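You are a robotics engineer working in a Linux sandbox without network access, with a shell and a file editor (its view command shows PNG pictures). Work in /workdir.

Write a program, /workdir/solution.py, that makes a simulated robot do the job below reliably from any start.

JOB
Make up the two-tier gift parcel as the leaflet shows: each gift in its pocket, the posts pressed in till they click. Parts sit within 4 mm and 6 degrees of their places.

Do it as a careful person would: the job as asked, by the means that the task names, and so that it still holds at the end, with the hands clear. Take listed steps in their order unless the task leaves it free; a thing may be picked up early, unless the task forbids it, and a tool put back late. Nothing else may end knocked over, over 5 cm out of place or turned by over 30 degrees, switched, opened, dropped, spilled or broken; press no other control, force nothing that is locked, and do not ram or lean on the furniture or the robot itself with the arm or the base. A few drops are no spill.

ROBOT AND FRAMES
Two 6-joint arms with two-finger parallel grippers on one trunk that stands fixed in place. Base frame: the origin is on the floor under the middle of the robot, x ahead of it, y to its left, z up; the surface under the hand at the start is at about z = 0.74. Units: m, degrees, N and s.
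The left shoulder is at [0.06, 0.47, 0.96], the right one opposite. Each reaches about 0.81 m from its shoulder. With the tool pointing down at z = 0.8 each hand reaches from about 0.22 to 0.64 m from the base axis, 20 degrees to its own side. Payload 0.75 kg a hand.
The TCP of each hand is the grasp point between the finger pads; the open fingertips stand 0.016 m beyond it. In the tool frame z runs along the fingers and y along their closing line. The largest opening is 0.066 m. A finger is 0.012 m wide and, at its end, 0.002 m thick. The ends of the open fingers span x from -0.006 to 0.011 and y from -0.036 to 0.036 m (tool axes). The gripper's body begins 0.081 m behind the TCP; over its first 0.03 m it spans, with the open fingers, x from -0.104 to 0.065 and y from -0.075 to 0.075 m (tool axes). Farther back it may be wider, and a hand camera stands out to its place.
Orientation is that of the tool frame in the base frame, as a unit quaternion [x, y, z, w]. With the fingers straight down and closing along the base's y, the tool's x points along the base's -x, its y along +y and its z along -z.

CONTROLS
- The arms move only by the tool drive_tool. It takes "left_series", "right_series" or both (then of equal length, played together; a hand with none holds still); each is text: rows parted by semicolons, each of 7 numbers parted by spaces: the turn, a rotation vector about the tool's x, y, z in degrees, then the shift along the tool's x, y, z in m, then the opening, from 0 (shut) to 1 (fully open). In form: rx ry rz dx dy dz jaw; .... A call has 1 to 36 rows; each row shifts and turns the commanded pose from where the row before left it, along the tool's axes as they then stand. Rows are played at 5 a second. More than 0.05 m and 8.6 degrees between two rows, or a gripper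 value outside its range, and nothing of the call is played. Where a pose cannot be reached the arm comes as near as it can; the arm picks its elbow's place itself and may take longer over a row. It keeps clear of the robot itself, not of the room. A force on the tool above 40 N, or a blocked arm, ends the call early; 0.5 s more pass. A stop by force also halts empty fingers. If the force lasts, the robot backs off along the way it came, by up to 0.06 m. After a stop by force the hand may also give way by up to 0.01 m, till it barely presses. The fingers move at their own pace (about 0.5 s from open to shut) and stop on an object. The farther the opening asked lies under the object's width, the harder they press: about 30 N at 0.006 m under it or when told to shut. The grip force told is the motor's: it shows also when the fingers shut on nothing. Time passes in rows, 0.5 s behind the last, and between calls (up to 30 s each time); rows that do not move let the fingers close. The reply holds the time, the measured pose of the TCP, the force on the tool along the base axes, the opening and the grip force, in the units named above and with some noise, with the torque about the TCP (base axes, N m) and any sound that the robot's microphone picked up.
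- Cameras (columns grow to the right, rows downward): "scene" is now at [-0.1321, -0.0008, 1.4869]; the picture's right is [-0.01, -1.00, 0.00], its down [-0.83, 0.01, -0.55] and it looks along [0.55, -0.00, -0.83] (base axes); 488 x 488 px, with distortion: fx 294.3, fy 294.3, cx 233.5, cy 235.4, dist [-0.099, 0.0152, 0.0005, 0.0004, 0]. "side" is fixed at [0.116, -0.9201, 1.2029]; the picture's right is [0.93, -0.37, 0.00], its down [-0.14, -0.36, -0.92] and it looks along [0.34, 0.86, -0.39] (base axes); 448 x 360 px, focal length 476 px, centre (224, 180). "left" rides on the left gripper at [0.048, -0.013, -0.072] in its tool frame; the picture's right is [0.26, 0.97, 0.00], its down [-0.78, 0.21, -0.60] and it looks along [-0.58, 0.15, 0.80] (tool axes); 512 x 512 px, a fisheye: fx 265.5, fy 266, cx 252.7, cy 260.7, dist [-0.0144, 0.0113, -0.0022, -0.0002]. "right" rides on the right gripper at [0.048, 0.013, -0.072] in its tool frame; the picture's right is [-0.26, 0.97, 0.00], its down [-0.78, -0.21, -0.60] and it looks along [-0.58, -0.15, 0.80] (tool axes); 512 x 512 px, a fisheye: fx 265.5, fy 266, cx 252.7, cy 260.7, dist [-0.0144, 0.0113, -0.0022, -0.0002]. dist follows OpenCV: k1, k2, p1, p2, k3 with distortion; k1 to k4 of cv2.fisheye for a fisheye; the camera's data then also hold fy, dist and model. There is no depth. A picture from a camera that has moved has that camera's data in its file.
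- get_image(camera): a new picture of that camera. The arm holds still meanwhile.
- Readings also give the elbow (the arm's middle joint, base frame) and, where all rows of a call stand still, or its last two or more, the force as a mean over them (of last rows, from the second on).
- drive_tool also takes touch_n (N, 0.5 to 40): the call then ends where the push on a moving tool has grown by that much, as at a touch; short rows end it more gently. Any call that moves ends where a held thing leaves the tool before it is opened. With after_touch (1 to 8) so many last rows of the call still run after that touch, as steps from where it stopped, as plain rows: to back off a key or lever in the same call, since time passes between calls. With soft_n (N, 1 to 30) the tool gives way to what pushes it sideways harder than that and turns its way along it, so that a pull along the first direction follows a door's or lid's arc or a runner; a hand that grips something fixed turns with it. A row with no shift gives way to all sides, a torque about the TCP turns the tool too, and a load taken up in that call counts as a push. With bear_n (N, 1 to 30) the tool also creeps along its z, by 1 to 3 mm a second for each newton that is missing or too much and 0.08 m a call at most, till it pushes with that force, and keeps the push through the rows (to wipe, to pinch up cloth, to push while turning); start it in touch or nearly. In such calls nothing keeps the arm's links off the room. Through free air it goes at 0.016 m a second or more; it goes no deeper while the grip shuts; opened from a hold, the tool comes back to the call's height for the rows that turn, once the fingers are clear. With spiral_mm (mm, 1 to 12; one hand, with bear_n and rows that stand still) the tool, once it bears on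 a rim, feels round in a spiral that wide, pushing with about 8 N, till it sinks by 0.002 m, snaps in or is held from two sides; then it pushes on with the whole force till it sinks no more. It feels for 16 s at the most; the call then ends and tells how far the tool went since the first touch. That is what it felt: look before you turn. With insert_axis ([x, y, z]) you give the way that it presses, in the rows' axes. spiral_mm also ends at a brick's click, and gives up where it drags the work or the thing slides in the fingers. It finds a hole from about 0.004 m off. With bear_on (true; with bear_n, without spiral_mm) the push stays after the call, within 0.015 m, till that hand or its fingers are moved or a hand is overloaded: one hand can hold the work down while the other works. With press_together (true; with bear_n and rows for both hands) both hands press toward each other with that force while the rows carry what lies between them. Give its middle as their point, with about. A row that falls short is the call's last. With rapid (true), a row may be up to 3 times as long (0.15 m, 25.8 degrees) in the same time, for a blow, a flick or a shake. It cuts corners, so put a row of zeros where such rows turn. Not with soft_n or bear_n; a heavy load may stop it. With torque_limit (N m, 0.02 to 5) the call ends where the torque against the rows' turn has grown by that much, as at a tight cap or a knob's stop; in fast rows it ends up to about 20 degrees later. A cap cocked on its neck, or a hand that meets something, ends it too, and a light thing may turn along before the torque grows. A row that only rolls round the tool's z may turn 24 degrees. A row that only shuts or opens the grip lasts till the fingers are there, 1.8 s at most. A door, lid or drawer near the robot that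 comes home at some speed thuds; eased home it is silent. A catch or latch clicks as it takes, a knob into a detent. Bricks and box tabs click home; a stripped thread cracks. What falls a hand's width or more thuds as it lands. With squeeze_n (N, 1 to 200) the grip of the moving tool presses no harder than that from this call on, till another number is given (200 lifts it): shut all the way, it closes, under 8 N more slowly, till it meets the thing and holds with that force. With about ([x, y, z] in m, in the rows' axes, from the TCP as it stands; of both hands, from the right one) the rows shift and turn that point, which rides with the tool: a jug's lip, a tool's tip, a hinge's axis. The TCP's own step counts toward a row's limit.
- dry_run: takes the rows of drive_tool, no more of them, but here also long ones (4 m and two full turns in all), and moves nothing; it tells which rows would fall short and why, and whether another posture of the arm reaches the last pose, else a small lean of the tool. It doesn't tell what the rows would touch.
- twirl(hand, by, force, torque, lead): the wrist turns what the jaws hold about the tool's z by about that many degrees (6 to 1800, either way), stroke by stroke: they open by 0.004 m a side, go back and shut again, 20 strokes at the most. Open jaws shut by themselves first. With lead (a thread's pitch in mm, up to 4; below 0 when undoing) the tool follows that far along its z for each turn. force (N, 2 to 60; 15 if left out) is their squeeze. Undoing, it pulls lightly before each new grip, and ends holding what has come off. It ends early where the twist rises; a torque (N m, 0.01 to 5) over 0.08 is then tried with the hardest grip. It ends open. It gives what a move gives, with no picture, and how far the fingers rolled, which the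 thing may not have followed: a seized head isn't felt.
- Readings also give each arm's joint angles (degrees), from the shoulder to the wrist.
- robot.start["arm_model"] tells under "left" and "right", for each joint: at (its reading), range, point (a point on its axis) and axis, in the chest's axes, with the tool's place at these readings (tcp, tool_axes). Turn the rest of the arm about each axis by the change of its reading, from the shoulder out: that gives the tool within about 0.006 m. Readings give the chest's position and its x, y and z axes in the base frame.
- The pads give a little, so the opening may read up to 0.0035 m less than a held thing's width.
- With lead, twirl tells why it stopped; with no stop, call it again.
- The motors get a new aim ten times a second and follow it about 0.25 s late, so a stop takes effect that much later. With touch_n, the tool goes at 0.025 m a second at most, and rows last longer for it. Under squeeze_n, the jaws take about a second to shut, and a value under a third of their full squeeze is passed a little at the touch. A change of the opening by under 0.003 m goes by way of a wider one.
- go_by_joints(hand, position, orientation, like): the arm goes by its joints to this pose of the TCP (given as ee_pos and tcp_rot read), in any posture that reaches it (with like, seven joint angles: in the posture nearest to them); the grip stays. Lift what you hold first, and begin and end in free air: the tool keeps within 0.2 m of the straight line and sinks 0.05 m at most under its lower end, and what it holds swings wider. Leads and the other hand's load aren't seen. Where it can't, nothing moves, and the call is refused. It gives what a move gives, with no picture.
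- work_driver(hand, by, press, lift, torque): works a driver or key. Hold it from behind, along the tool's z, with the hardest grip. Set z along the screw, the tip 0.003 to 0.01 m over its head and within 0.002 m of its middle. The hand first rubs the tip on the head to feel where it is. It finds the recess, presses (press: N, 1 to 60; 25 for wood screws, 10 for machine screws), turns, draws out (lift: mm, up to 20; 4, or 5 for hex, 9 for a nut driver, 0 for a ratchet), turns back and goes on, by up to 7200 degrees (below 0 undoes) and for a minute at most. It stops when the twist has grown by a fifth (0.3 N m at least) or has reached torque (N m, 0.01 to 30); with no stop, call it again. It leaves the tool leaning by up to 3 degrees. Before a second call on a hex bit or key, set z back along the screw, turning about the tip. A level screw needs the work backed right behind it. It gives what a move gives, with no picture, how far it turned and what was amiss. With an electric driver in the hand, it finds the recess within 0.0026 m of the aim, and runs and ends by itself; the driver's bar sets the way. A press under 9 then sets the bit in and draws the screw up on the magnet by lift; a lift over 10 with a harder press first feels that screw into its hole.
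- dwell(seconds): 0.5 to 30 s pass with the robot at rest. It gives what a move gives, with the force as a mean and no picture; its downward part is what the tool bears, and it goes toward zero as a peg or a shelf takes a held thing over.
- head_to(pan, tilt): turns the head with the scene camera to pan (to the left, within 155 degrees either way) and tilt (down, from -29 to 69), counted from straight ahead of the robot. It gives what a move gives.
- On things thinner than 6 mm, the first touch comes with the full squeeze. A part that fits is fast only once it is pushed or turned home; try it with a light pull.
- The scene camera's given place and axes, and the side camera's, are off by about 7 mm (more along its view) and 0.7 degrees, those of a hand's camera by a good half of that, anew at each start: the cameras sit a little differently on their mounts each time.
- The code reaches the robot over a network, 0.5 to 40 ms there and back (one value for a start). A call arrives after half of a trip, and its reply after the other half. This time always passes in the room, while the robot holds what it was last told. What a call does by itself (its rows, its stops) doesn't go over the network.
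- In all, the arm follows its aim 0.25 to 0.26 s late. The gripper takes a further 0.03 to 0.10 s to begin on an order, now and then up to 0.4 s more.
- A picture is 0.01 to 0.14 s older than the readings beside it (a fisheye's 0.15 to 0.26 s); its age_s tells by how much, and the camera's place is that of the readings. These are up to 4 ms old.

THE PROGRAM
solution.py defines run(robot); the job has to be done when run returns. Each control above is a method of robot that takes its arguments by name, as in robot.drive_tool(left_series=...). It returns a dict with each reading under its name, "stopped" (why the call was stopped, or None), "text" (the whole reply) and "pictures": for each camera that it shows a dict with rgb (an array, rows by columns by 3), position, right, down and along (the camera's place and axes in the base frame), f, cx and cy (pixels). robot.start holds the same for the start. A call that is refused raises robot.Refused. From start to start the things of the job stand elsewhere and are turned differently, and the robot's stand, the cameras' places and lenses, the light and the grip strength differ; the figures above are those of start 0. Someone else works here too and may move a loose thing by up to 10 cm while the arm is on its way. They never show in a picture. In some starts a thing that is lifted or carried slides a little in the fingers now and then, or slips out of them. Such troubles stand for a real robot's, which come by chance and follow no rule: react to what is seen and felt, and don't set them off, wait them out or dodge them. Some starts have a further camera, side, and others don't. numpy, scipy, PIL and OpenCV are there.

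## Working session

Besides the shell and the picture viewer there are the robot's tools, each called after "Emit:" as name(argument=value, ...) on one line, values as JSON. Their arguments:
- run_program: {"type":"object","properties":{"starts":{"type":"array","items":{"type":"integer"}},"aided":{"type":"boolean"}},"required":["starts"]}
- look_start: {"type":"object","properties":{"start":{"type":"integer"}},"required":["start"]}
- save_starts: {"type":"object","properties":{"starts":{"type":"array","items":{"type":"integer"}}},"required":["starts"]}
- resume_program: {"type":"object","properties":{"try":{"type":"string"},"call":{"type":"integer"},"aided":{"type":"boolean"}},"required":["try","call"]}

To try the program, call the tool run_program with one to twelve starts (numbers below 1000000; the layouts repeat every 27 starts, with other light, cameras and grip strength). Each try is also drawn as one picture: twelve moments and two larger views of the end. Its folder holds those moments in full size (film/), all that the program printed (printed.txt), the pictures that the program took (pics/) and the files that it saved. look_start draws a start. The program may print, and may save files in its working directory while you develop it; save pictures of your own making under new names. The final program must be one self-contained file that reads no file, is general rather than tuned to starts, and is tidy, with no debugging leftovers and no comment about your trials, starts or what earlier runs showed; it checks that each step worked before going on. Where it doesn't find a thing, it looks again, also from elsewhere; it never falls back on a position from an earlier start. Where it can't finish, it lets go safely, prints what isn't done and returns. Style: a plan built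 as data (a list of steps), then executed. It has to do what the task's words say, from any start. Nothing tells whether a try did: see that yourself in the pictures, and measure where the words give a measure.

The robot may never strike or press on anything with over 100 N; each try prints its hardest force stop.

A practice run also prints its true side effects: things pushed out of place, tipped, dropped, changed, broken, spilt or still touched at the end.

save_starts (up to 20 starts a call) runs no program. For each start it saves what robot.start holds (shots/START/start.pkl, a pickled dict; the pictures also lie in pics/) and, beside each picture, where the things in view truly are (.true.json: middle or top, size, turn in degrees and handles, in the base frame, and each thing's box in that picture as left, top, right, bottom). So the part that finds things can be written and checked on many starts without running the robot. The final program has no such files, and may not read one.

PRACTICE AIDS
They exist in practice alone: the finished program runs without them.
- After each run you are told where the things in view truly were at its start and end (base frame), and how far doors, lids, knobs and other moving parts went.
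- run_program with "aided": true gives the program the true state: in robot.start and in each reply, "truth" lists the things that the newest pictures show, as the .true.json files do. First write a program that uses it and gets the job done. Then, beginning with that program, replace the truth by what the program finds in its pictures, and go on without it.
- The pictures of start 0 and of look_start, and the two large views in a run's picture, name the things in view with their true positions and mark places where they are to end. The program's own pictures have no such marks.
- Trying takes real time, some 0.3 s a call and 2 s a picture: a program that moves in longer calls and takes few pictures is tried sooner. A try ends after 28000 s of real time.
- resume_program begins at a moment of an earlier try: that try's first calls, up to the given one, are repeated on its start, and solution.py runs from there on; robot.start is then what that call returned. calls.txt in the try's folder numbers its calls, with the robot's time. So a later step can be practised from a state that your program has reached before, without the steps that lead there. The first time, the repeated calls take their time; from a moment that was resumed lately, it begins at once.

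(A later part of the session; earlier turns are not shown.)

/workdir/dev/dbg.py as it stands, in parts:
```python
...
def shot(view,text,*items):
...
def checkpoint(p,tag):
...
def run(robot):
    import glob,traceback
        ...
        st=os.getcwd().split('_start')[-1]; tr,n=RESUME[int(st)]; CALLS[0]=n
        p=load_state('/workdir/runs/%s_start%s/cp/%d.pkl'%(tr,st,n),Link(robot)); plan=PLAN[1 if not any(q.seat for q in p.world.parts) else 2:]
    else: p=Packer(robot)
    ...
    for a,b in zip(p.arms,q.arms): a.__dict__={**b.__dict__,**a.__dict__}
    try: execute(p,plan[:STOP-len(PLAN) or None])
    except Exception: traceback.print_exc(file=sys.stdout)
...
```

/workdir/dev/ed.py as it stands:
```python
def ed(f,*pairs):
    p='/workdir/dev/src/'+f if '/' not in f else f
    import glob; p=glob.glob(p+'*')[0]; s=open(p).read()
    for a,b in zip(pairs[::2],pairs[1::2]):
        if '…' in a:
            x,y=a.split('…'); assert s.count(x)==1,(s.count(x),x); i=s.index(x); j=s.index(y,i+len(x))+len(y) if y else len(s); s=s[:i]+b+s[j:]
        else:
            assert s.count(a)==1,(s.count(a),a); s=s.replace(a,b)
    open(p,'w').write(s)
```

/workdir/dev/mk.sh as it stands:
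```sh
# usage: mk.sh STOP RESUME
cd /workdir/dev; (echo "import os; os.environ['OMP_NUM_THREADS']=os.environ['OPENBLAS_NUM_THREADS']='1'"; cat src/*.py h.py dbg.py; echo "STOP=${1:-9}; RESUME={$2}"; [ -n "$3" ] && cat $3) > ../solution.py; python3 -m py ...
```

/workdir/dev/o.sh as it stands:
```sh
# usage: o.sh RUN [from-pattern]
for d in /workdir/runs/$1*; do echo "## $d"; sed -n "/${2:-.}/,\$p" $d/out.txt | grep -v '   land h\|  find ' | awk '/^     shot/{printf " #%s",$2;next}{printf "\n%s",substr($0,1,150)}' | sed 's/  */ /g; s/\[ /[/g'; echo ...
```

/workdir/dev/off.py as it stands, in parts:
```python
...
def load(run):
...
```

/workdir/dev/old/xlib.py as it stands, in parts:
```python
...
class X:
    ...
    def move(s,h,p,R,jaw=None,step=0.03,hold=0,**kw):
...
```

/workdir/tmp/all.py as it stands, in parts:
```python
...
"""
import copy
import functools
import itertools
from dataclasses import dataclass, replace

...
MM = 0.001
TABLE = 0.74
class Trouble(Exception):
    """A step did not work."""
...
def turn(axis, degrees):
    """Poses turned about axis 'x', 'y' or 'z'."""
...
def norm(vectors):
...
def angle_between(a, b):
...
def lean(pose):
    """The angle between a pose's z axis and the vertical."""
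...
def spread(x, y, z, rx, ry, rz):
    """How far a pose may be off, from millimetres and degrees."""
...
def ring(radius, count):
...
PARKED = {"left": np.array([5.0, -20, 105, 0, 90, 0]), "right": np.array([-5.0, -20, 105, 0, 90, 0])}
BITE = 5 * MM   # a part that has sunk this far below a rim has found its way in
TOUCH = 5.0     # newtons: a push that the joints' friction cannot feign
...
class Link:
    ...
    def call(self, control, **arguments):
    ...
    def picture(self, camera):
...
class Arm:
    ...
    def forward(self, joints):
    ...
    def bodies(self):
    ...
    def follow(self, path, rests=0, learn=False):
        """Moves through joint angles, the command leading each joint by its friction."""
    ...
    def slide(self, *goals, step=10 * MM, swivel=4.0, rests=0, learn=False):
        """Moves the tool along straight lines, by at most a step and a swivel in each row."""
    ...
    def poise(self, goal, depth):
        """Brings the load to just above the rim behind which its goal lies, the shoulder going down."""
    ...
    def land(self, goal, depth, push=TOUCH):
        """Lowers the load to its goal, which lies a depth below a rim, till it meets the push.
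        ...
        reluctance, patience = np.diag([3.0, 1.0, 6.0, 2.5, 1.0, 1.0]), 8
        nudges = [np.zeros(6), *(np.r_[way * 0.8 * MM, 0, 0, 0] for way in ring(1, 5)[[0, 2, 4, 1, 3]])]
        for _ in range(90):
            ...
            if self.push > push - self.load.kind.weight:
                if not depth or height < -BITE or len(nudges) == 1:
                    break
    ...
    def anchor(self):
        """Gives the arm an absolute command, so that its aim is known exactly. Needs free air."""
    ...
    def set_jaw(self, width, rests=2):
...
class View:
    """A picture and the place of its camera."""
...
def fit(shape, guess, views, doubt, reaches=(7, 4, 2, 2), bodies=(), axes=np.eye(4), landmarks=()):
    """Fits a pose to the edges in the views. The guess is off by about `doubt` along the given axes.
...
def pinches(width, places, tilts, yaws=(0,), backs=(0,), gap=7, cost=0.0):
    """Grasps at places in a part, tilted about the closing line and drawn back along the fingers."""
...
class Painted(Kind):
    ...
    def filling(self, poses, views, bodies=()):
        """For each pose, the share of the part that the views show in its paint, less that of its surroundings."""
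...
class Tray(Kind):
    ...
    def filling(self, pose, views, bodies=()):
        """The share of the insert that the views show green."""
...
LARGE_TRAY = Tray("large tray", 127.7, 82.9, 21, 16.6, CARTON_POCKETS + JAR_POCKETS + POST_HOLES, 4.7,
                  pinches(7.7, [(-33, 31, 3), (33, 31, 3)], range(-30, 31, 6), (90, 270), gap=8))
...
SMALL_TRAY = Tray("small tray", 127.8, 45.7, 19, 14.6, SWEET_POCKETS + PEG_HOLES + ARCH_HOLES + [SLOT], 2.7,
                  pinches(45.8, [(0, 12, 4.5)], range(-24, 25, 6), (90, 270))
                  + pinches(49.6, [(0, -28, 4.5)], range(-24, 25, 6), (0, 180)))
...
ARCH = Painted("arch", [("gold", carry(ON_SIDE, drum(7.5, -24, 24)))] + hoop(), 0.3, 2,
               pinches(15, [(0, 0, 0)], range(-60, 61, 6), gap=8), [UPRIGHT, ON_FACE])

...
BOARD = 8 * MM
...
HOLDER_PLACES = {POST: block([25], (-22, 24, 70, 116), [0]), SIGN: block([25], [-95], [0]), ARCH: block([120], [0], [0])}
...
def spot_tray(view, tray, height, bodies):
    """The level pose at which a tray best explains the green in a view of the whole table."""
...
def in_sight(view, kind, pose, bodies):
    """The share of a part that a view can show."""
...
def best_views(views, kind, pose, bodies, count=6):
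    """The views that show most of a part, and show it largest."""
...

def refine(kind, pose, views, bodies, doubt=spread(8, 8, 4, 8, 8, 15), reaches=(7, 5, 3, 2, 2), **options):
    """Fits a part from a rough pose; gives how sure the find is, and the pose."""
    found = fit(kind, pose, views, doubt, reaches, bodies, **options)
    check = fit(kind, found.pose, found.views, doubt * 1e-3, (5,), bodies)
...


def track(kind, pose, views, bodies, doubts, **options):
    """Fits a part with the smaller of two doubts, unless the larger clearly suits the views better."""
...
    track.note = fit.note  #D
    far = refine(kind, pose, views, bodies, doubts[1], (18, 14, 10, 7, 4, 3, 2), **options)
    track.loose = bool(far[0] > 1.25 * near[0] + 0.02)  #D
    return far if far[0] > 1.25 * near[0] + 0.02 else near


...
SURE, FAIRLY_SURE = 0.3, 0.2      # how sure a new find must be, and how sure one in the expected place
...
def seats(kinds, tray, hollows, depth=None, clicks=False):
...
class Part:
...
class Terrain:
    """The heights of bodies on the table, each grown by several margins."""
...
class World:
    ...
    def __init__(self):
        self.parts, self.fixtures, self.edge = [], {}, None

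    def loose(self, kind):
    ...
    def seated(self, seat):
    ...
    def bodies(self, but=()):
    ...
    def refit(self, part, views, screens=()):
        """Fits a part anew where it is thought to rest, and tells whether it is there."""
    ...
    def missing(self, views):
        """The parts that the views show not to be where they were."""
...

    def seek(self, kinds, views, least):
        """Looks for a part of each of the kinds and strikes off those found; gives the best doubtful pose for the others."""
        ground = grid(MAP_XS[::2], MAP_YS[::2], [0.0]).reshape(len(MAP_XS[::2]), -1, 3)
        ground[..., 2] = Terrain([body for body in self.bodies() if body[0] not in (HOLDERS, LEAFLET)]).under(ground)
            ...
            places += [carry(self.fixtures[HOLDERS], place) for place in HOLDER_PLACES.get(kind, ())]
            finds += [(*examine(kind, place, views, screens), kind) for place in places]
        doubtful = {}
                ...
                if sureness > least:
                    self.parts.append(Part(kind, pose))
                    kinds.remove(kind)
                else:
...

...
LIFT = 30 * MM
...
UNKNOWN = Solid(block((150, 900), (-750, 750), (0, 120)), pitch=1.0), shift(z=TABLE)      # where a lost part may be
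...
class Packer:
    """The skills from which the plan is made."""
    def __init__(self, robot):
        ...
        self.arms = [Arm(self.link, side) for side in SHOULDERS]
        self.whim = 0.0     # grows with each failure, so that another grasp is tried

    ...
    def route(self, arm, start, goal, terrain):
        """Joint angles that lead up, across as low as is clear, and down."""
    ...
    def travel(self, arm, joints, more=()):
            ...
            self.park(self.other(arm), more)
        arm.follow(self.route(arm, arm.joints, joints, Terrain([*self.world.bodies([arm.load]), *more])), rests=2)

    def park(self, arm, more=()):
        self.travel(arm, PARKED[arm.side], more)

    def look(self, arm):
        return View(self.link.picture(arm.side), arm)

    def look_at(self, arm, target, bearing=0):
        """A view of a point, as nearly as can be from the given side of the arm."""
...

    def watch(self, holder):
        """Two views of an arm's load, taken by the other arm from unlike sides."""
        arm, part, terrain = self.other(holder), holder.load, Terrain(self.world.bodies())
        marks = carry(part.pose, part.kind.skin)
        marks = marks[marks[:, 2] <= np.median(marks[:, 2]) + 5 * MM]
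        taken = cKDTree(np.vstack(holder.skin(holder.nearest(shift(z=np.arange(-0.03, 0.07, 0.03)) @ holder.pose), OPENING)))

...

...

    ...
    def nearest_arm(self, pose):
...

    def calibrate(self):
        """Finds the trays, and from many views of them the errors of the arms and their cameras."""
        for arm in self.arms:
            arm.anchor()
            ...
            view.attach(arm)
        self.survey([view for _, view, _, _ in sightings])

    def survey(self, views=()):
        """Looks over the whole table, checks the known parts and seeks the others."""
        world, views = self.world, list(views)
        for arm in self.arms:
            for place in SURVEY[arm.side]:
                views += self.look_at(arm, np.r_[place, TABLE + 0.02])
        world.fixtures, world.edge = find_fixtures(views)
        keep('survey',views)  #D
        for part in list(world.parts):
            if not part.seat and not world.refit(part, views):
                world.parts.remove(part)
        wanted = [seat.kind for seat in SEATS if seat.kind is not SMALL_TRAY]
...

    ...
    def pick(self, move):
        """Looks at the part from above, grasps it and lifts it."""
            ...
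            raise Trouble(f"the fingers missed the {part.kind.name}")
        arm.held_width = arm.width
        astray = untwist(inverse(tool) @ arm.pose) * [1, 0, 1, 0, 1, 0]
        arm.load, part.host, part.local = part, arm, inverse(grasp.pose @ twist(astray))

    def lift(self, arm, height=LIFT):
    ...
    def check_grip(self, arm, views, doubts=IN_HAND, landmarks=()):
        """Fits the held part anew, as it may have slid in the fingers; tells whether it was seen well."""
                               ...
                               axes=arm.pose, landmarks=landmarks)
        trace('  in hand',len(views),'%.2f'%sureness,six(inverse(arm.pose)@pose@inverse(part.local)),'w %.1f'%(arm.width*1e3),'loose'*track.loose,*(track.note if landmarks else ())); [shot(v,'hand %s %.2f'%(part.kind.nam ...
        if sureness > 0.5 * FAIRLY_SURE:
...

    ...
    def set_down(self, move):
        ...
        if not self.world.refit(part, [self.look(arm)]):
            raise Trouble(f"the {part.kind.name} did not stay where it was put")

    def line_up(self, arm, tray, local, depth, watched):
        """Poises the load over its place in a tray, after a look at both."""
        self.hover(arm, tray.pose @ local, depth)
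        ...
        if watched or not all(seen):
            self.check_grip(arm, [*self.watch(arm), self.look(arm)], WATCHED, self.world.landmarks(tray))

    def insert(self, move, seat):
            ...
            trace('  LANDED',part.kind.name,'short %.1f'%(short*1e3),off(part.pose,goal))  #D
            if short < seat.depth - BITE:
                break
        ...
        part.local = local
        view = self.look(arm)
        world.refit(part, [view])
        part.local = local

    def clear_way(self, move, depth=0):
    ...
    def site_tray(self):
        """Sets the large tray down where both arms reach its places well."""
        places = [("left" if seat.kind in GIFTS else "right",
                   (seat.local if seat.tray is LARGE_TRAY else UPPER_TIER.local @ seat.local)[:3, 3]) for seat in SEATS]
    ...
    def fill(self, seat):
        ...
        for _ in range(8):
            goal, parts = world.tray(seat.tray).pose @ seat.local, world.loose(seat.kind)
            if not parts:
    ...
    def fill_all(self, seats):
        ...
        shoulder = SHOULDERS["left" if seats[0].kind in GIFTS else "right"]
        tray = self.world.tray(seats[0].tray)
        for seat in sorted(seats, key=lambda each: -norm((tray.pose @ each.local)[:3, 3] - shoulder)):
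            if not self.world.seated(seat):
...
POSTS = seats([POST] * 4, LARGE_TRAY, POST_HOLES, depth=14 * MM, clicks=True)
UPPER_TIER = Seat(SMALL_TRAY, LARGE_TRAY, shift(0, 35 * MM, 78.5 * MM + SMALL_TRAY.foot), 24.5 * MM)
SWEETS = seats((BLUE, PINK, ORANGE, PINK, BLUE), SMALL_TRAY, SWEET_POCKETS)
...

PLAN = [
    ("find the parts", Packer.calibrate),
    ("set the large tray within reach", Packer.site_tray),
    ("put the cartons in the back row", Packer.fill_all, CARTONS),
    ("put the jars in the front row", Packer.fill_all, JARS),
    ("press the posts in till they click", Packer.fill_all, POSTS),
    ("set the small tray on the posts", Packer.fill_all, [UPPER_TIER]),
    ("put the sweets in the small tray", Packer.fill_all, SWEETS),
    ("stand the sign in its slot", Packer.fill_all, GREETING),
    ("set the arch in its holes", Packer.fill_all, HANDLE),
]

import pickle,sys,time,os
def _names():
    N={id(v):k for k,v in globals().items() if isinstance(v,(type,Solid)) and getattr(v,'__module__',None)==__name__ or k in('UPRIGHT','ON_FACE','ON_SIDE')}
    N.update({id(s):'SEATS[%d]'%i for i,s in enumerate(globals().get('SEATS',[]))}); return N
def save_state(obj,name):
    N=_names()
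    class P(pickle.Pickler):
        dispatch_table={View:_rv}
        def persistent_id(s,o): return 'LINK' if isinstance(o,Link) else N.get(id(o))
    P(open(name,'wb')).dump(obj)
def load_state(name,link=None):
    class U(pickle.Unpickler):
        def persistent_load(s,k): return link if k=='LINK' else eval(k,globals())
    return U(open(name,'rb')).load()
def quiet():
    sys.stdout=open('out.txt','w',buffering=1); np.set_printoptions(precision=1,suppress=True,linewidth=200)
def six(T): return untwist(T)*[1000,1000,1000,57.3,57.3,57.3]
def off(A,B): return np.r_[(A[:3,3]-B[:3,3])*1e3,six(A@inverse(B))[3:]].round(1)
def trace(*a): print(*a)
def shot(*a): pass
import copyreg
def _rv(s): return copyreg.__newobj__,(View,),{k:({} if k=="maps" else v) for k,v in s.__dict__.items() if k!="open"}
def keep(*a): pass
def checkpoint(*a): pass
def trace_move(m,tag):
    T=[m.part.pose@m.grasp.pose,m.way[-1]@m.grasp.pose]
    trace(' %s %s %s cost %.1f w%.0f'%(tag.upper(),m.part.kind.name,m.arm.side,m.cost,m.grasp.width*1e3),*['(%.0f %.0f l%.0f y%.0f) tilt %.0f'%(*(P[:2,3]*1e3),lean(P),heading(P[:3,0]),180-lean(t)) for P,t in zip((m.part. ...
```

View /workdir/tmp/m.png

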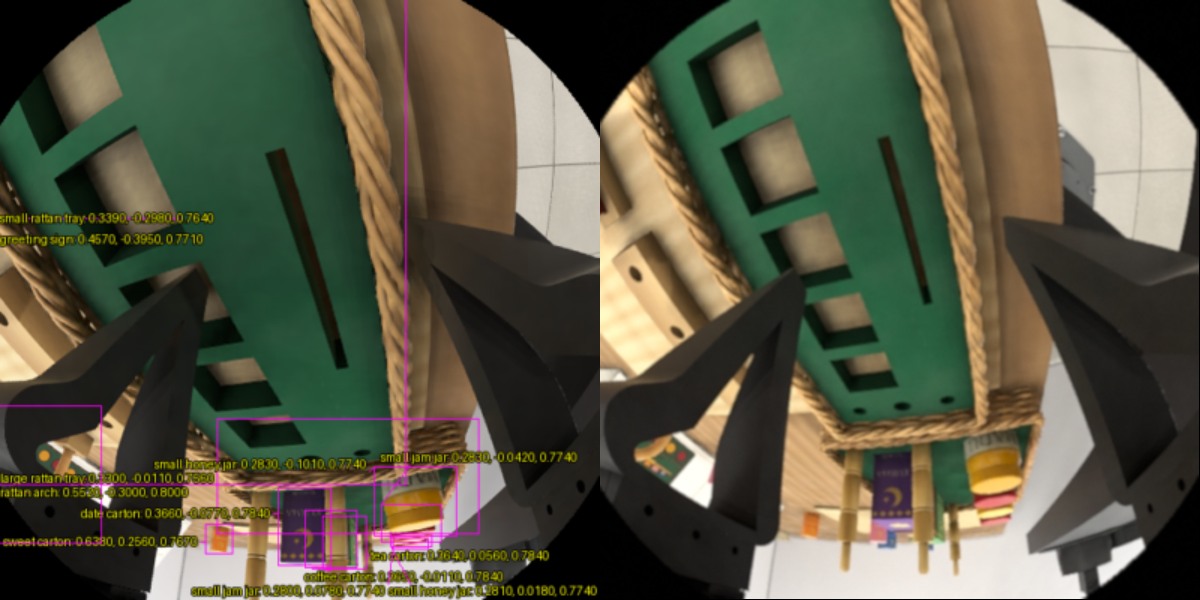

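```bash
cd /workdir/dev; python3 - <<'E'
from ed import ed
ed('j_','''        arm.follow(self.route(arm, arm.joints, joints, Terrain([*self.world.bodies([arm.load]), *more])), rests=2)
''','''        arm.follow(self.route(arm, arm.joints, joints, Terrain([*self.world.bodies([arm.load]), *more])), rests=2)
        if abs(arm.joints - joints).max() > 1.8:
            trace('  ASTRAY',arm.joints-joints)  #D
            arm.aim_known = False
            arm.anchor()
            arm.slide(arm.forward(joints), rests=2)
''')
ed('/workdir/dev/dbg.py',"    try: execute","    for a in p.arms: a.aim_known=False; robot.start['t']>0 and a.anchor()\n    try: execute")
E
sh mk.sh 9 "10:('031',602)"
```

```text
(no output)
```

Emit:
resume_program(try="031_start10", call=602)

```text
start 10: the program ran to its end; ended at 1545 s after 442 calls; force stops 0; side effects: parcel arch is still touched; picture: runs/033_start10/film.png
truly, at the start (base frame, m): large rattan tray middle [0.436, 0.006, 0.756], turned -91.0 degrees; tea carton middle [0.722, 0.337, 0.778], turned -40.0 degrees; coffee carton middle [0.407, 0.509, 0.778], turned -114.0 degrees; date carton middle [0.559, 0.491, 0.778], turned -125.0 degrees; small jam jar middle [0.304, 0.432, 0.776], turned -113.0 degrees; small honey jar middle [0.576, 0.183, 0.776], turned -64.0 degrees; small jam jar middle [0.408, 0.304, 0.776], turned -85.0 degrees; small honey jar middle [0.398, 0.227, 0.776], turned -7.0 degrees; small rattan tray middle [0.337, -0.3, 0.764], turned -90.0 degrees; sweet carton middle [0.422, 0.386, 0.775], turned -88.0 degrees; sweet carton middle [0.589, -0.063, 0.767], turned -87.0 degrees; sweet carton middle [0.638, 0.256, 0.767], turned 137.0 degrees; sweet carton middle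 [0.475, 0.207, 0.775], turned 74.0 degrees; sweet carton middle [0.493, 0.322, 0.775], turned 125.0 degrees; greeting sign middle [0.457, -0.395, 0.771], turned -90.0 degrees; rattan arch middle [0.552, -0.3, 0.8], turned -90.0 degrees
truly, at the end (base frame, m): large rattan tray middle [0.33, -0.011, 0.756], turned -89.0 degrees; tea carton middle [0.364, 0.055, 0.784], turned -88.0 degrees; coffee carton middle [0.365, -0.011, 0.784], turned 90.0 degrees; date carton middle [0.366, -0.077, 0.784], turned 91.0 degrees; small jam jar middle [0.283, -0.042, 0.774], turned -153.0 degrees; small honey jar middle [0.281, 0.018, 0.774], turned -74.0 degrees; small jam jar middle [0.28, 0.078, 0.774], turned -70.0 degrees; small honey jar middle [0.283, -0.102, 0.774], turned -4.0 degrees; small rattan tray middle [0.365, -0.011, 0.86], turned -89.0 degrees; sweet carton middle [0.376, 0.065, 0.877], turned -179.0 degrees; sweet carton middle [0.377, 0.027, 0.877], turned 0.0 degrees; sweet carton middle [0.377, -0.011, 0.877], turned 90.0 degrees; sweet carton middle [0.378, -0.049, 0.877], turned 92.0 degrees; sweet carton middle [0.378, -0.087, 0.877], turned 92.0 degrees; greeting sign middle [0.335, -0.01, 0.873], turned -89.0 degrees; rattan arch middle [0.371, -0.016, 0.947], turned -90.0 degrees
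```

```bash
cd /workdir/dev; sh o.sh 033 'small tray'
```

```text
## /workdir/runs/033_start10

== CP 604 set the small tray on the posts t 935.8 cpu 2 19:21:46
== CP 604 small tray t 935.8 cpu 2 19:21:46
 FILL small tray right cost 3.2 w50 (338 -301 l0 y-90) tilt 0 (363 -11 l0 y-88) tilt 0 
 refit small tray 1 0.85 [0.1 -0.9 0.2 0.1 0. -0.1] #1
 at grasp [-0.1 -0. -0.3 0.2 -0.2 -0.7] F 3.7
 closed 48.5 of 49.6 [-0.1 -0.1 -0.4 0.2 -0.2 -0.7]
 in hand 1 0.76 [0.5 1.4 0.4 -0. -0. -0.7] w 48.5 #2
 refit large tray 1 0.00 [-0.3 -0. 0.3 -0.1 -0. -0. ] #3
 in hand 3 0.82 [-1.1 2.2 0.3 -0.1 0.1 -0.4] w 48.5 0 0 #4 #5 #6
 LANDED small tray short 4.7 [0.1 0.3 4.7 -0.4 0.7 -0.2]
 refit small tray 1 0.74 [2.6 -0.5 4.4 0.4 -0.1 -0.6] unsettled #7
== CP 644 put the sweets in the small tray t 991.2 cpu 5 19:22:28
== CP 644 blue sweet carton t 991.2 cpu 5 19:22:28
 FILL blue sweet carton left cost 4.0 w28 (494 322 l0 y34) tilt 24 (377 -86 l0 y2) tilt 24 
 refit blue sweet carton 1 0.73 [-0.5 -0.2 0.2 -0. 0.1 -0.1] #8
 at grasp [0.7 -1. -0.2 0. -0.2 -0.2] F 2.6
 closed 26.8 of 28.0 [0.8 -0.7 -0.7 0.1 -0.2 0. ]
 in hand 1 0.69 [0.3 0.8 0.5 0. -0.1 0.1] w 26.8 #9
 refit small tray 1 0.42 [0.3 -1.6 0.9 -0.1 -0. -0.1] unsettled #10
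 LANDED blue sweet carton short 3.9 [0.5 -0.8 3.9 0. 0.1 0.1]
 refit blue sweet carton 1 0.78 [0.6 -2.5 1.1 0.6 0.6 1. ] unsettled #11
== CP 669 pink sweet carton t 1030.6 cpu 5 19:22:53
 FILL pink sweet carton left cost 3.8 w28 (476 206 l1 y74) tilt 18 (376 -50 l0 y92) tilt 18 
 refit pink sweet carton 1 0.68 [0. -0.4 0.1 -0.1 0.6 -0.3] #12
 at grasp [0.1 -0.2 -1.3 -0.1 -0.1 -0. ] F 1.1
 closed 27.0 of 28.0 [-0.6 0.2 -2.3 -0.1 0. 0.1]
 in hand 1 0.73 [-0. 1. 0.2 0. -0.1 0.1] w 26.8 #13
 refit small tray 1 0.57 [0.9 -1. 0.4 -0. -0. -0.2] unsettled #14
 peck h1.8 [0.4 -0.6] 0.1
 heard: snap
 LANDED pink sweet carton short 3.7 [2.2 -0.3 3.7 -0.1 -0.2 0. ]
 refit pink sweet carton 1 0.81 [2.4 -1.5 1.1 0.4 0.2 0.6] unsettled #15
== CP 701 orange sweet carton t 1067.7 cpu 6 19:23:22
 FILL orange sweet carton left cost 3.7 w28 (640 254 l1 y46) tilt 13 (376 -13 l0 y2) tilt 12 
 refit orange sweet carton 1 0.78 [-0.2 -1.1 0.2 0.7 0.9 0.3] #16
 at grasp [-0.4 -1.2 -1.7 -0.1 0.2 -0.3] F 1.2
 closed 26.6 of 28.0 [-0.6 -1.1 -2.8 0.1 0.1 -0.2]
 in hand 1 0.71 [0.7 0.9 0.2 -0. -0.1 0.1] w 26.6 #17
 refit small tray 1 0.65 [1.6 0.8 1.3 0.1 0. -1.6] loose unsettled #18
 LANDED orange sweet carton short 2.3 [-0.1 -0.2 2.3 0.2 0.3 0.3]
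 refit orange sweet carton 1 0.82 [-0.2 -0.8 0.4 0.1 0.3 0.3] unsettled #19
== CP 725 pink sweet carton t 1098.8 cpu 7 19:23:45
 FILL pink sweet carton right cost 4.6 w28 (590 -65 l1 y3) tilt 31 (378 25 l0 y90) tilt 30 
 refit pink sweet carton 1 0.75 [0.1 0.3 0.2 0.4 1.1 0.7] #20
 at grasp [-1.8 -0.1 -2.5 -0.3 0.5 -0.1] F 1.7
 closed 26.8 of 28.0 [-0.8 -0.5 -2.7 -0.3 0.3 -0.1]
 in hand 1 0.70 [-0.3 1. -0.4 0.1 0. 0.1] w 26.8 #21
 refit small tray 1 0.49 [0.4 0.2 0.2 0.1 0. 0.1] unsettled #22
 LANDED pink sweet carton short 2.5 [0.5 0.3 2.5 -0.1 0.5 -0.2]
 refit pink sweet carton 1 0.72 [0.3 0.5 0.5 -0.1 0.1 -0.2] unsettled #23
== CP 750 blue sweet carton t 1138.2 cpu 7 19:24:10
 FILL blue sweet carton left cost 3.6 w28 (423 386 l1 y92) tilt 1 (378 64 l0 y0) tilt 0 
 refit blue sweet carton 1 0.83 [0. -0.6 0.1 0.5 0.2 -0.8] #24
 at grasp [0.2 -0. 0. 0. 0. -0.2] F 2.3
 closed 26.8 of 28.0 [-0. 0.3 -0.7 0. -0.2 -0.4]
 in hand 1 0.68 [-0. 0.9 0.9 0.1 -0.4 0.1] w 26.8 #25
 refit small tray 1 0.61 [-0.2 -0. 0.1 0. -0. 0.1] unsettled #26
 LANDED blue sweet carton short 1.5 [-0.4 -1.2 1.5 0.3 0.4 0.1]
 refit blue sweet carton 1 0.80 [-0.5 -0.9 -0.1 0. 0.5 0.7] unsettled #27
== CP 783 stand the sign in its slot t 1181.9 cpu 8 19:24:37
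== CP 783 sign t 1181.9 cpu 8 19:24:37
 FILL sign right cost 4.9 w3 (457 -396 l1 y90) tilt 1 (336 -12 l0 y90) tilt 0 
 refit sign 1 0.68 [-0. -1. 1.2 -0.3 0.4 -0.6] #28
 at grasp [-1. 0.4 -0.5 -0.1 -0. -0.2] F 3.3
 closed 1.8 of 3.0 [-0.1 0.6 -0.8 -0.2 -0.4 0.1]
 in hand 1 0.64 [-0. 1.2 0.5 0.2 -0.2 0.3] w 1.8 #29
 refit small tray 1 0.06 [7.3 0.1 0.1 -0. -0. 2.7] loose unsettled #30
 in hand 3 0.58 [-0.5 0.9 0.7 0.2 0.1 -0.1] w 1.8 0 0 #31 #32 #33
 LANDED sign short 2.4 [0.5 0.1 2.4 -0.3 0.3 0.1]
 refit sign 1 0.64 [1. 0.2 0. -0.3 0.3 0.3] unsettled #34
== CP 814 set the arch in its holes t 1233.5 cpu 10 19:25:16
== CP 814 arch t 1233.5 cpu 10 19:25:16
 FILL arch right cost 3.2 w15 (553 -302 l2 y90) tilt 2 (366 -12 l0 y90) tilt 0 
 refit arch 1 0.57 [-1.3 -0.3 0.5 -0.6 1.5 -0.7] #35
 at grasp [-1.3 0.4 -0. 0.1 0.1 -0.3] F 2.0
 closed 11.2 of 15.0 [-1.4 0.3 -0.5 0.1 0.1 -0.3]
 in hand 1 0.40 [-1.5 1. 0.5 -0. 5.3 0.8] w 11.1 loose #36
 refit small tray 1 0.29 [4.7 -4.3 0.1 -0. -0. -0.2] loose unsettled #37
 in hand 3 0.59 [0.4 0.5 -1.2 1.4 0.2 -0.7] w 10.9 0 0 #38 #39 #40
 peck h2.5 [0.2 0.5] 0.2
 peck h2.5 [0.1 0.8] 0.2
 peck h2.3 [1.4 1.2] 0.3
 peck h2.3 [0.2 1.3] 0.2
 peck h2.4 [0.7 1.9] 0.2
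 LANDED arch short 17.0 [-1.4 0.8 17. 0.8 -0.3 0.1]
 in hand 1 0.39 [0.2 -0.3 -0.1 0. 0.1 -0.2] w 10.9 #41
 refit small tray 1 0.00 [0. 0. 0. -0. 0. 0.] unsettled #42
 in hand 3 0.66 [0.4 0.6 -1.2 1.4 1. -0.1] w 10.9 0 0 #43 #44 #45
 peck h3.4 [0.6 0.9] 0.1
 peck h3.3 [1.2 0.8] -0.1
 peck h3.4 [1.7 0.6] -0.0
 peck h3.3 [1.7 1.1] -0.0
 peck h3.2 [1.6 1.2] -0.0
 LANDED arch short 17.7 [0.4 -0.3 17.7 0.1 -0.2 -0.2]
 in hand 1 0.42 [0.1 0. 0.1 -0. 4.7 0.2] w 10.8 loose #46
 refit small tray 1 0.00 [0. 0. 0. -0. 0. 0.] unsettled #47
 in hand 3 0.56 [-0.5 -0. -1. 0.8 -0.8 -0.2] w 10.8 0 0 #48 #49 #50
 peck h3.6 [0.6 1.4] -0.1
 peck h3.6 [0.9 1.2] -0.1
 peck h3.4 [-0.8 2.1] 0.0
 peck h3.4 [0.3 2.1] 0.3
 peck h3.3 [0.7 1.3] -0.0
 LANDED arch short 18.2 [0.1 -1.4 18.2 1. -0.6 -0. ]
 in hand 1 0.38 [-0.2 -0.3 -0.7 -0. 0.6 -0.1] w 10.8 #51
 refit small tray 1 0.00 [0. 0. 0. -0. 0. 0.] unsettled #52
 in hand 3 0.60 [0.3 0.3 0.6 0.7 0.6 -0.1] w 10.9 0 0 #53 #54 #55
 peck h3.2 [0.6 1.2] -0.0
 peck h3.2 [1.1 1.9] -0.1
 peck h3.0 [0.7 -0.8] -0.1
 peck h3.2 [1.6 2.3] -0.2
 peck h2.9 [0.2 1.3] 0.0
 LANDED arch short 17.5 [-0.3 0.1 17.5 0.5 -0.4 -0. ]
 in hand 1 0.44 [0.7 0.1 -3.6 0. 2.3 0.1] w 10.9 loose #56
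 refit small tray 1 0.00 [0. 0. 0. -0. 0. 0.] unsettled #57
 in hand 3 0.61 [0. 0.2 1.5 0.9 -0.3 -0.3] w 10.9 0 0 #58 #59 #60
 peck h4.5 [0.8 0.7] -0.0
 peck h4.5 [0.8 1. ] -0.1
 peck h4.6 [-0.3 1.2] 0.2
 peck h4.6 [-1. 0.5] 0.1
 peck h4.4 [0.7 0.9] -0.2
 LANDED arch short 19.0 [-1.2 -1.3 19. 0.9 -0.6 -0. ]
Traceback (most recent call last):
 File "solution.py", line 1934, in run
 try: execute(p,plan[:STOP-len(PLAN) or None])
 ~~~~~~~^^^^^^^^^^^^^^^^^^^^^^^^^^^^^^^^^
 File "solution.py", line 1940, in execute
 checkpoint(p,words); skill(p,*args)
 ~~~~~^^^^^^^^^
 File "solution.py", line 1852, in fill_all
 self.fill(seat)
 ~~~~~~~~~^^^^^^
 File "solution.py", line 1842, in fill
 return self.insert(move, seat)
 ~~~~~~~~~~~^^^^^^^^^^^^
 File "solution.py", line 1773, in insert
 raise Trouble(f"the {part.kind.name} does not go in")
<run_path>.Trouble: the arch does not go in
== CP 1044 end t 1544.5 cpu 43 19:31:14
```

```bash
cd /workdir/dev; python3 s.py 033 4 5 35 38 39 40 z=0.9 c=3
```

```text
(no output)
```

View /workdir/tmp/m.png

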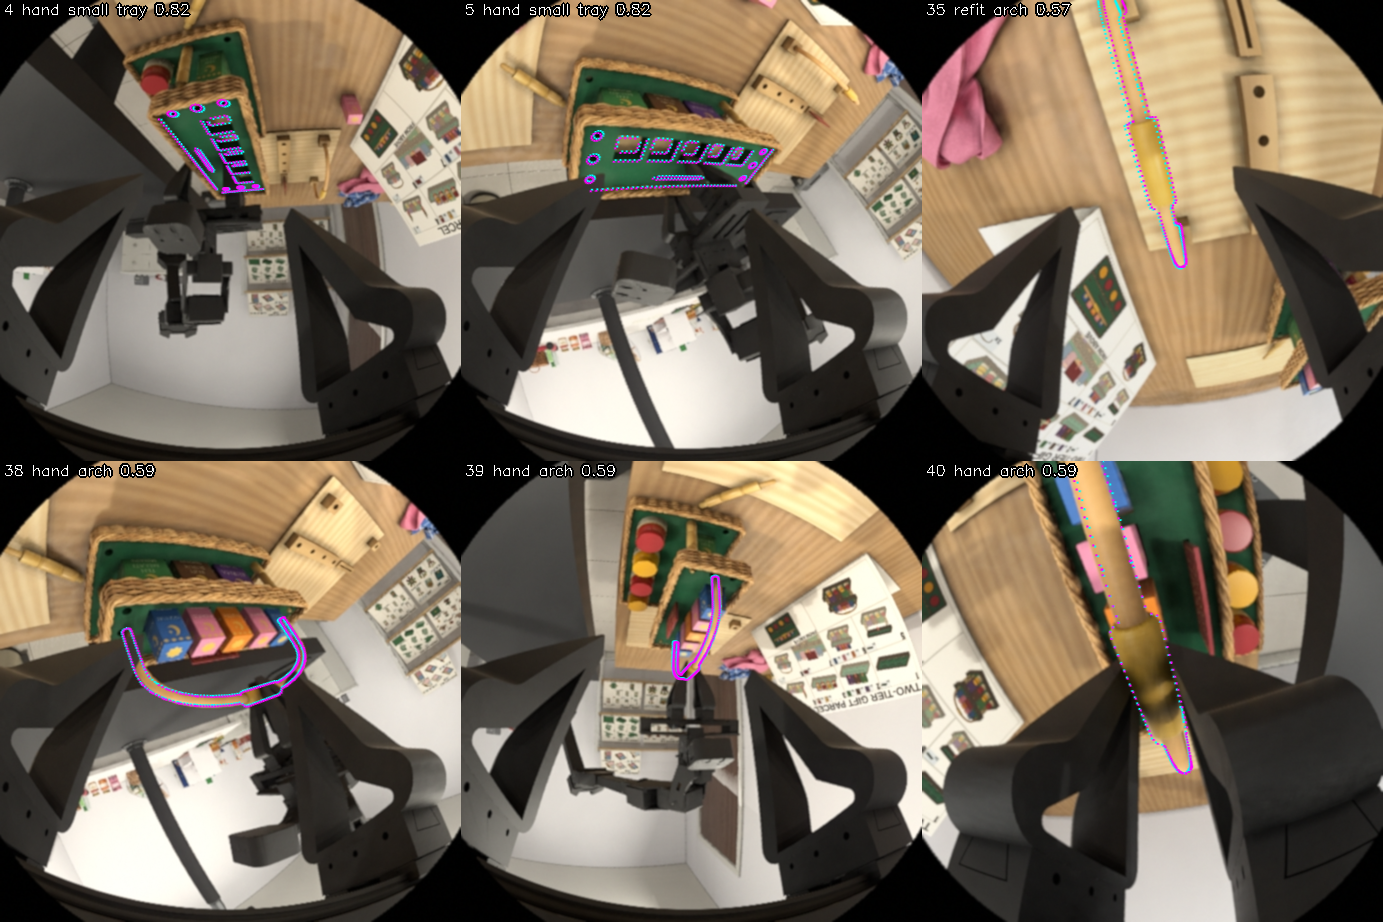

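```bash
cd /workdir/dev; python3 - <<'E'
from ed import ed
ed('f_','pinches(15, [(0, 0, 0)], range(-60, 61, 6), gap=8)','pinches(13, [(0, 0, 0)], range(-60, 61, 6), gap=9)')
ed('g_','''    near = refine(kind, pose, views, bodies, doubts[0]…else near
''','''    near = refine(kind, pose, views, bodies, doubts[0], (7, 5, 3, 2, 2), **options)
    far = refine(kind, pose, views, bodies, doubts[1], (18, 14, 10, 7, 4, 3, 2), 60, **options)
    track.loose = bool(far[0] > 1.15 * near[0] + 0.03)  #D
    return far if far[0] > 1.15 * near[0] + 0.03 else near
''','reaches=(7, 5, 3, 2, 2), **options):','reaches=(7, 5, 3, 2, 2), needs=12, **options):',
'''gives how sure the find is, and the pose."""''','''gives how sure the find is, which needs some edge points, and the pose."""''',
'''    check = fit(kind, found.pose, found''','''    refine.note = fit.note  #D
    check = fit(kind, found.pose, found''',
'    return check.quality * max(kind.filling(found.pose, found.views, bodies), 0), found.pose','''    filling = max(kind.filling(found.pose, found.views, bodies), 0)
    return check.quality * filling * (check.matched >= needs), found.pose''')
ed('d_','BITE = 5 * MM   # a part that has sunk this far below a rim has found its way in','HOME = 4.5 * MM     # a part that stops less than this above its goal has found its way in',
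'if not depth or height < -BITE or','if not depth or error[2] < HOME or',
'''        nudges = [np.zeros(6), *(np.r_[way * 0.8 * MM, 0, 0, 0] for way in ring(1, 5)[[0, 2, 4, 1, 3]])]''',
'''        nudges = np.r_[np.zeros((1, 6)), np.c_[ring(0.8 * MM, 5), ring(0.007, 5)[:, [2, 2, 1]]][[0, 2, 4, 1, 3]]]''')
ed('h_','''    def missing(self, views):…        return gone
''','''    def sits(self, part, views):
        """Whether a part is in its seat, unless the views clearly show otherwise."""
        screens = self.screens([part])
        views = [view for view in views if in_sight(view, part.kind, part.pose, screens) > 0.3]
        if not views:
            return True
        sureness, pose = track(part.kind, part.pose, best_views(views, part.kind, part.pose, screens, 4), screens,
                               (spread(1.5, 1.5, 1, 1, 1, 2), spread(8, 8, 10, 8, 8, 8)))
        astray = norm((pose - part.pose)[:3, 3]) > 5 * MM or (part.kind.turns and angle_between(pose, part.pose) > 6)
        trace('  sits',part.kind.name,len(views),'%.2f'%sureness,off(pose,part.pose),'loose'*track.loose); shot(views[0],'sits %s %.2f'%(part.kind.name,sureness),(part.kind,pose),(part.kind,part.pose))  #D
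        return sureness > 0.2 * FAIRLY_SURE and not (astray and sureness > SURE)
''','''    def seek(self, kinds, views, least):
        """Looks for a part of each of the kinds and strikes off those found; gives the best doubtful pose for the others."""
''','''    def lacking(self):
        """The kinds of the parts whose whereabouts are not known."""
        return list((Counter(seat.kind for seat in SEATS) - Counter(part.kind for part in self.parts)).elements())

    def place_of(self, seat):
        return self.tray(seat.tray).pose @ seat.local

    def add(self, kind, pose):
        """Enters a found part; one that lies in a seat for it, and needs no click, is taken as seated."""
        self.parts.append(Part(kind, pose))
        for seat in SEATS:
            if seat.kind is kind and not seat.clicks and norm((self.place_of(seat) - pose)[:3, 3]) < HOME and lean(pose) < 8:
                self.parts[-1] = Part(kind, seat.local, self.tray(seat.tray), seat)

    def seek(self, views, least):
        """Looks for the parts that are lacking; gives the best doubtful pose for each kind not found."""
        kinds = self.lacking()
''','''            finds += [(*examine''','''            places += [self.place_of(seat)[:3, 3] - [0, 0, kind.foot] for seat in SEATS
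                       if self.under_way and seat.kind.foot == kind.foot and not self.seated(seat)]
            finds += [(*examine''','self.parts.append(Part(kind, pose))\n                    kinds','self.add(kind, pose)\n                    kinds',
'self.parts, self.fixtures, self.edge = [], {}, None','self.parts, self.fixtures, self.edge = [], {}, None\n        self.under_way = False      # whether any part has been picked up')
ed('a_','from dataclasses','from collections import Counter\nfrom dataclasses')
ed('j_',"*(track.note if","*(refine.note if",
'''    def watch(self, holder):
        """Two views of an arm's load, taken''','''    def watch(self, holder, rim):
        """Two views of an arm's load and of the rim below it, taken''',
'''        marks = marks[marks[:, 2] <= np.median(marks[:, 2]) + 5 * MM]
''','''        marks = marks[marks[:, 2] <= np.percentile(marks[:, 2], 30) + 5 * MM]
        marks = np.r_[marks, marks * [1, 1, 0] + [0, 0, rim + 3 * MM]]
''',
'''        self.link.call("head_to", pan=0, tilt=48)…        left, right = self.arms''','''        poses, sightings = self.spot_trays(), []
        left, right = self.arms''',
'''    def calibrate(self):
        """Finds the trays, and from many views of them the errors of the arms and their cameras."""
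''','''    def spot_trays(self):
        """The rough poses of the trays that stand on the table, from the head's camera."""
        self.link.call("head_to", pan=8 * np.sin(9 * self.whim), tilt=48)
        scene, poses = View(self.link.picture("scene")), {}
        for tray, ground in [(LARGE_TRAY, TABLE), (SMALL_TRAY, TABLE + BOARD)][:2 - self.world.seated(UPPER_TIER)]:
            poses[tray] = spot_tray(scene, tray, ground + tray.foot, list(poses.items()))
        return poses

    def calibrate(self):
        """Finds the trays, and from many views of them the errors of the arms and their cameras."""
''',
'''        self.survey([view for _, view, _, _ in sightings])

    def survey(self, views=()):''','''        return [view for _, view, _, _ in sightings]

    def survey(self):''',
'world, views = self.world, list(views)','world, views = self.world, [] if self.world.parts else self.calibrate()',
'''        for part in list(world.parts):\n…[k.name for k in wanted])  #D
''','''        for tray in map(world.tray, (LARGE_TRAY, SMALL_TRAY)):
            if not world.refit(tray, views):
                self.find_again(tray, views)
        for part in world.parts[2:]:
            if not (world.sits if part.seat else world.refit)(part, views):
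                world.parts.remove(part)
        world.seek(views, 1.5 * SURE)
        for pose, bearing in itertools.product(world.seek(views, 1.2 * SURE), (-50, 0, 50)):
            views += self.look_at(self.nearest_arm(pose), pose[:3, 3], bearing)
        world.seek(views, 0.75 * SURE)
        if world.lacking():
            raise Trouble(f"a {world.lacking()[0].name} is not found")

    def find_again(self, tray, views):
        """Finds a tray that has been moved far."""
        self.stand_clear()
        before, tray.pose = tray.pose, self.spot_trays().get(tray.kind, tray.pose)
        if angle_between(before, tray.pose) > 90:
            tray.pose = tray.pose @ turn("z", 180)
        if not self.world.refit(tray, views):
            tray.pose = before
            raise Trouble(f"the {tray.kind.name} is not found")

    def inspect(self, seats):
        """Looks at the parcel from four sides, and checks that the parts sit in their seats."""
        tray = self.world.tray(seats[0].tray)
        views = [view for arm in self.arms[::-1] for bearing in (-45, 45) for view in self.look_at(arm, tray.pose[:3, 3], bearing)]
        self.world.refit(tray, views)
        for part in self.world.parts:
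            if part.seat in seats and not self.world.sits(part, views):
                raise Trouble(f"the {part.kind.name} does not sit in its place")

    def stand_clear(self):
        for arm in self.arms:
            self.park(arm, [UNKNOWN])
''',
'''self.look_at(arm, np.r_[place, TABLE + 0.02])''','''self.look_at(arm, np.r_[place, TABLE + 0.02], 40 * np.sin(9 * self.whim))''',
'''        arm.held_width = arm.width
''','''        arm.held_width, self.taken_from, world.under_way = arm.width, part.pose, True
''','''        self.whim = 0.0 ''','''        self.taken_from = None      # the pose at which the last part was picked up
        self.whim = 0.0         ''',
'''    def set_down(self, move):…    def line_up''','''    def put(self, arm, goal, opening, depth=0.0):
        self.lift(arm)
        self.hover(arm, goal, depth)
        self.check_grip(arm, [self.look(arm)])
        arm.poise(goal, depth)
        short = arm.land(goal, depth)
        trace('  set down, short %.1f'%(short*1e3))  #D
        self.release(arm, opening)

    def set_down(self, move):
        self.pick(move)
        self.put(move.arm, move.way[-1], move.grasp.opening)
        if not self.world.refit(move.part, [self.look(move.arm)]):
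            raise Trouble(f"the {move.part.kind.name} did not stay where it was put")

    def let_go(self):
        """After a mishap: puts back what a hand still holds, and draws the hands up."""
        for arm in sorted(self.arms, key=lambda each: each.load is not None):
            if arm.load and arm.holds:
                self.put(arm, self.taken_from, arm.width + 14 * MM, 14 * MM * (arm.load.kind in HOLDER_PLACES and lean(self.taken_from) < 10))
            elif arm.load:
                arm.load.host, arm.load.local, arm.load = None, self.taken_from, None
            arm.set_jaw(arm.width + 14 * MM)
            self.lift(arm, 2 * LIFT)
            arm.anchor()

    def line_up''',
'''            self.check_grip(arm, [*self.watch(arm), self.look(arm)],''','''            views = [*self.watch(arm, (tray.pose @ local)[2, 3] - arm.load.kind.foot + depth), self.look(arm)]
            if not self.world.refit(tray, views) and not seen[1]:
                trace('  TRAY UNSEEN')  #D
            self.check_grip(arm, views,''',
'if short < seat.depth - BITE:','if short < HOME:',
'''        view = self.look(arm)
        world.refit(part, [view])
        part.local = local
''','''        if not world.sits(part, [self.look(arm)]):
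            self.inspect([seat])
''','goal, parts = world.tray(seat.tray).pose @ seat.local,','goal, parts = world.place_of(seat),',
'''        tray = self.world.tray(seats[0].tray)
        for seat in sorted(seats, key=lambda each: -norm((tray.pose @ each.local)[:3, 3]''','''        for seat in sorted(seats, key=lambda each: -norm(self.world.place_of(each)[:3, 3]''',
'''        places = [("left" if''','''        if self.sited:
            return
        places = [("left" if''','''was put")

    def fill(self''','''was put")
        self.sited = True

    def fill(self''','        self.taken_from = None ','        self.sited = False\n        self.taken_from = None ',
'78.5 * MM + SMALL_TRAY.foot), 24.5 * MM)','83 * MM + SMALL_TRAY.foot), 20 * MM)',
'PLAN = […','''PLAN = [
    ("find the parts", Packer.survey),
    ("set the large tray within reach", Packer.site_tray),
    ("put the cartons in the back row", Packer.fill_all, CARTONS),
    ("put the jars in the front row", Packer.fill_all, JARS),
    ("press the posts in till they click", Packer.fill_all, POSTS),
    ("check the lower tier", Packer.inspect, CARTONS + JARS + POSTS),
    ("set the small tray on the posts", Packer.fill_all, [UPPER_TIER]),
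    ("put the sweets in the small tray", Packer.fill_all, SWEETS),
    ("stand the sign in its slot", Packer.fill_all, GREETING),
    ("set the arch in its holes", Packer.fill_all, HANDLE),
    ("check the upper tier", Packer.inspect, SWEETS + GREETING + HANDLE),
    ("take the hands away", Packer.stand_clear),
]
MISHAPS_PER_STEP = 6


def execute(packer, plan):
    """Works through the plan, from its top again after each mishap; gives the steps left undone."""
    mishaps, index = Counter(), 0
    while index < len(plan) and mishaps[index] < MISHAPS_PER_STEP:
        words, skill, *arguments = plan[index]
        try:
            checkpoint(packer,words)  #D
            skill(packer, *arguments)
            index += 1
        except Trouble as trouble:
            print(f"Could not {words}: {trouble}.")
            mishaps[index] += 1
            packer.whim, index = 0.5 * (mishaps[index] - 1), 0
            for _ in range(3):
                with contextlib.suppress(Trouble):
                    packer.let_go()
                    break
    return plan[index:]


def run(robot):
    packer = Packer(robot)
    undone = execute(packer, PLAN)
    if undone:
        with contextlib.suppress(Trouble):
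            packer.stand_clear()
        print("Not done: " + "; ".join(words for words, *_ in undone) + ".")
    else:
        print("The parcel is made up.")
''')
ed('a_','import copy','import contextlib\nimport copy')
ed('/workdir/dev/dbg.py',"if 'execute' not in…",'','''plan=PLAN[1 if not any(q.seat for q in p.world.parts) else 2:]''','''once=[1]; plan=[(PLAN[0][0],lambda p:once.pop() if once else p.survey()),*PLAN[1:]]''')
E
sh mk.sh 99 ""
```

```text
(no output)
```

Emit:
run_program(starts=[14,7])

```text
start 14: the program ran to its end; ended at 1263 s after 785 calls; force stops 0; side effects: none; picture: runs/034_start14/film.png
truly, at the start (base frame, m): large rattan tray middle [0.482, 0.005, 0.756], turned -90.0 degrees; tea carton middle [0.704, 0.272, 0.778], turned -89.0 degrees; coffee carton middle [0.347, 0.425, 0.786], turned -15.0 degrees; date carton middle [0.318, 0.144, 0.782], turned 93.0 degrees; small jam jar middle [0.686, 0.417, 0.768], turned -179.0 degrees; small honey jar middle [0.34, -0.011, 0.768], turned 121.0 degrees; small jam jar middle [0.458, 0.501, 0.768], turned 62.0 degrees; small honey jar middle [0.563, 0.497, 0.768], turned -113.0 degrees; small rattan tray middle [0.377, -0.305, 0.764], turned -89.0 degrees; sweet carton middle [0.439, 0.316, 0.775], turned -18.0 degrees; sweet carton middle [0.631, 0.136, 0.767], turned -113.0 degrees; sweet carton middle [0.646, 0.5, 0.767], turned -131.0 degrees; sweet carton middle [0.362, 0.351, 0.775], turned 43.0 degrees; sweet carton middle [0.297, 0.371, 0.767], turned 94.0 degrees; greeting sign middle [0.499, -0.396, 0.771], turned -89.0 degrees; rattan arch middle [0.592, -0.299, 0.8], turned -89.0 degrees
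truly, at the end (base frame, m): large rattan tray middle [0.386, -0.012, 0.756], turned -90.0 degrees; tea carton middle [0.422, 0.054, 0.784], turned -90.0 degrees; coffee carton middle [0.422, -0.012, 0.784], turned -90.0 degrees; date carton middle [0.42, -0.078, 0.784], turned -90.0 degrees; small jam jar middle [0.338, 0.077, 0.774], turned 141.0 degrees; small honey jar middle [0.339, -0.104, 0.774], turned 129.0 degrees; small jam jar middle [0.338, -0.042, 0.774], turned 23.0 degrees; small honey jar middle [0.339, 0.017, 0.774], turned -170.0 degrees; small rattan tray middle [0.421, -0.011, 0.86], turned -90.0 degrees; sweet carton middle [0.433, -0.088, 0.877], turned 90.0 degrees; sweet carton middle [0.434, 0.027, 0.877], turned 180.0 degrees; sweet carton middle [0.433, -0.011, 0.877], turned 91.0 degrees; sweet carton middle [0.433, -0.05, 0.877], turned -180.0 degrees; sweet carton middle [0.434, 0.065, 0.877], turned 0.0 degrees; greeting sign middle [0.39, -0.01, 0.873], turned -90.0 degrees; rattan arch middle [0.422, -0.01, 0.902], turned -90.0 degrees

start 7: the program ran to its end; ended at 1560 s after 896 calls; force stops 0; side effects: none; picture: runs/034_start7/film.png
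truly, at the start (base frame, m): large rattan tray middle [0.515, -0.022, 0.756], turned -170.0 degrees; tea carton middle [0.345, 0.37, 0.786], turned 162.0 degrees; coffee carton middle [0.365, 0.252, 0.786], turned 13.0 degrees; date carton middle [0.555, 0.285, 0.786], turned 145.0 degrees; small jam jar middle [0.529, 0.359, 0.776], turned -151.0 degrees; small honey jar middle [0.497, 0.137, 0.768], turned 89.0 degrees; small jam jar middle [0.492, 0.489, 0.768], turned 103.0 degrees; small honey jar middle [0.361, 0.156, 0.772], turned 30.0 degrees; small rattan tray middle [0.385, -0.317, 0.764], turned 75.0 degrees; sweet carton middle [0.594, 0.415, 0.775], turned -126.0 degrees; sweet carton middle [0.636, 0.321, 0.775], turned 152.0 degrees; sweet carton middle [0.504, 0.427, 0.775], turned -147.0 degrees; sweet carton middle [0.491, 0.291, 0.775], turned -62.0 degrees; sweet carton middle [0.612, 0.134, 0.767], turned -6.0 degrees; greeting sign middle [0.507, -0.395, 0.771], turned -90.0 degrees; rattan arch middle [0.602, -0.3, 0.8], turned -90.0 degrees
truly, at the end (base frame, m): large rattan tray middle [0.43, 0.009, 0.756], turned 180.0 degrees; tea carton middle [0.496, -0.026, 0.784], turned 0.0 degrees; coffee carton middle [0.429, -0.027, 0.784], turned 0.0 degrees; date carton middle [0.363, -0.025, 0.784], turned 180.0 degrees; small jam jar middle [0.521, 0.055, 0.774], turned 126.0 degrees; small honey jar middle [0.461, 0.055, 0.774], turned 106.0 degrees; small jam jar middle [0.402, 0.056, 0.774], turned 98.0 degrees; small honey jar middle [0.34, 0.056, 0.774], turned 78.0 degrees; small rattan tray middle [0.43, -0.026, 0.86], turned 180.0 degrees; sweet carton middle [0.507, -0.039, 0.877], turned 89.0 degrees; sweet carton middle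 [0.392, -0.038, 0.877], turned 179.0 degrees; sweet carton middle [0.431, -0.038, 0.877], turned 0.0 degrees; sweet carton middle [0.469, -0.038, 0.877], turned 180.0 degrees; sweet carton middle [0.354, -0.038, 0.877], turned -1.0 degrees; greeting sign middle [0.431, 0.003, 0.873], turned 180.0 degrees; rattan arch middle [0.43, -0.023, 0.902], turned 180.0 degrees
```

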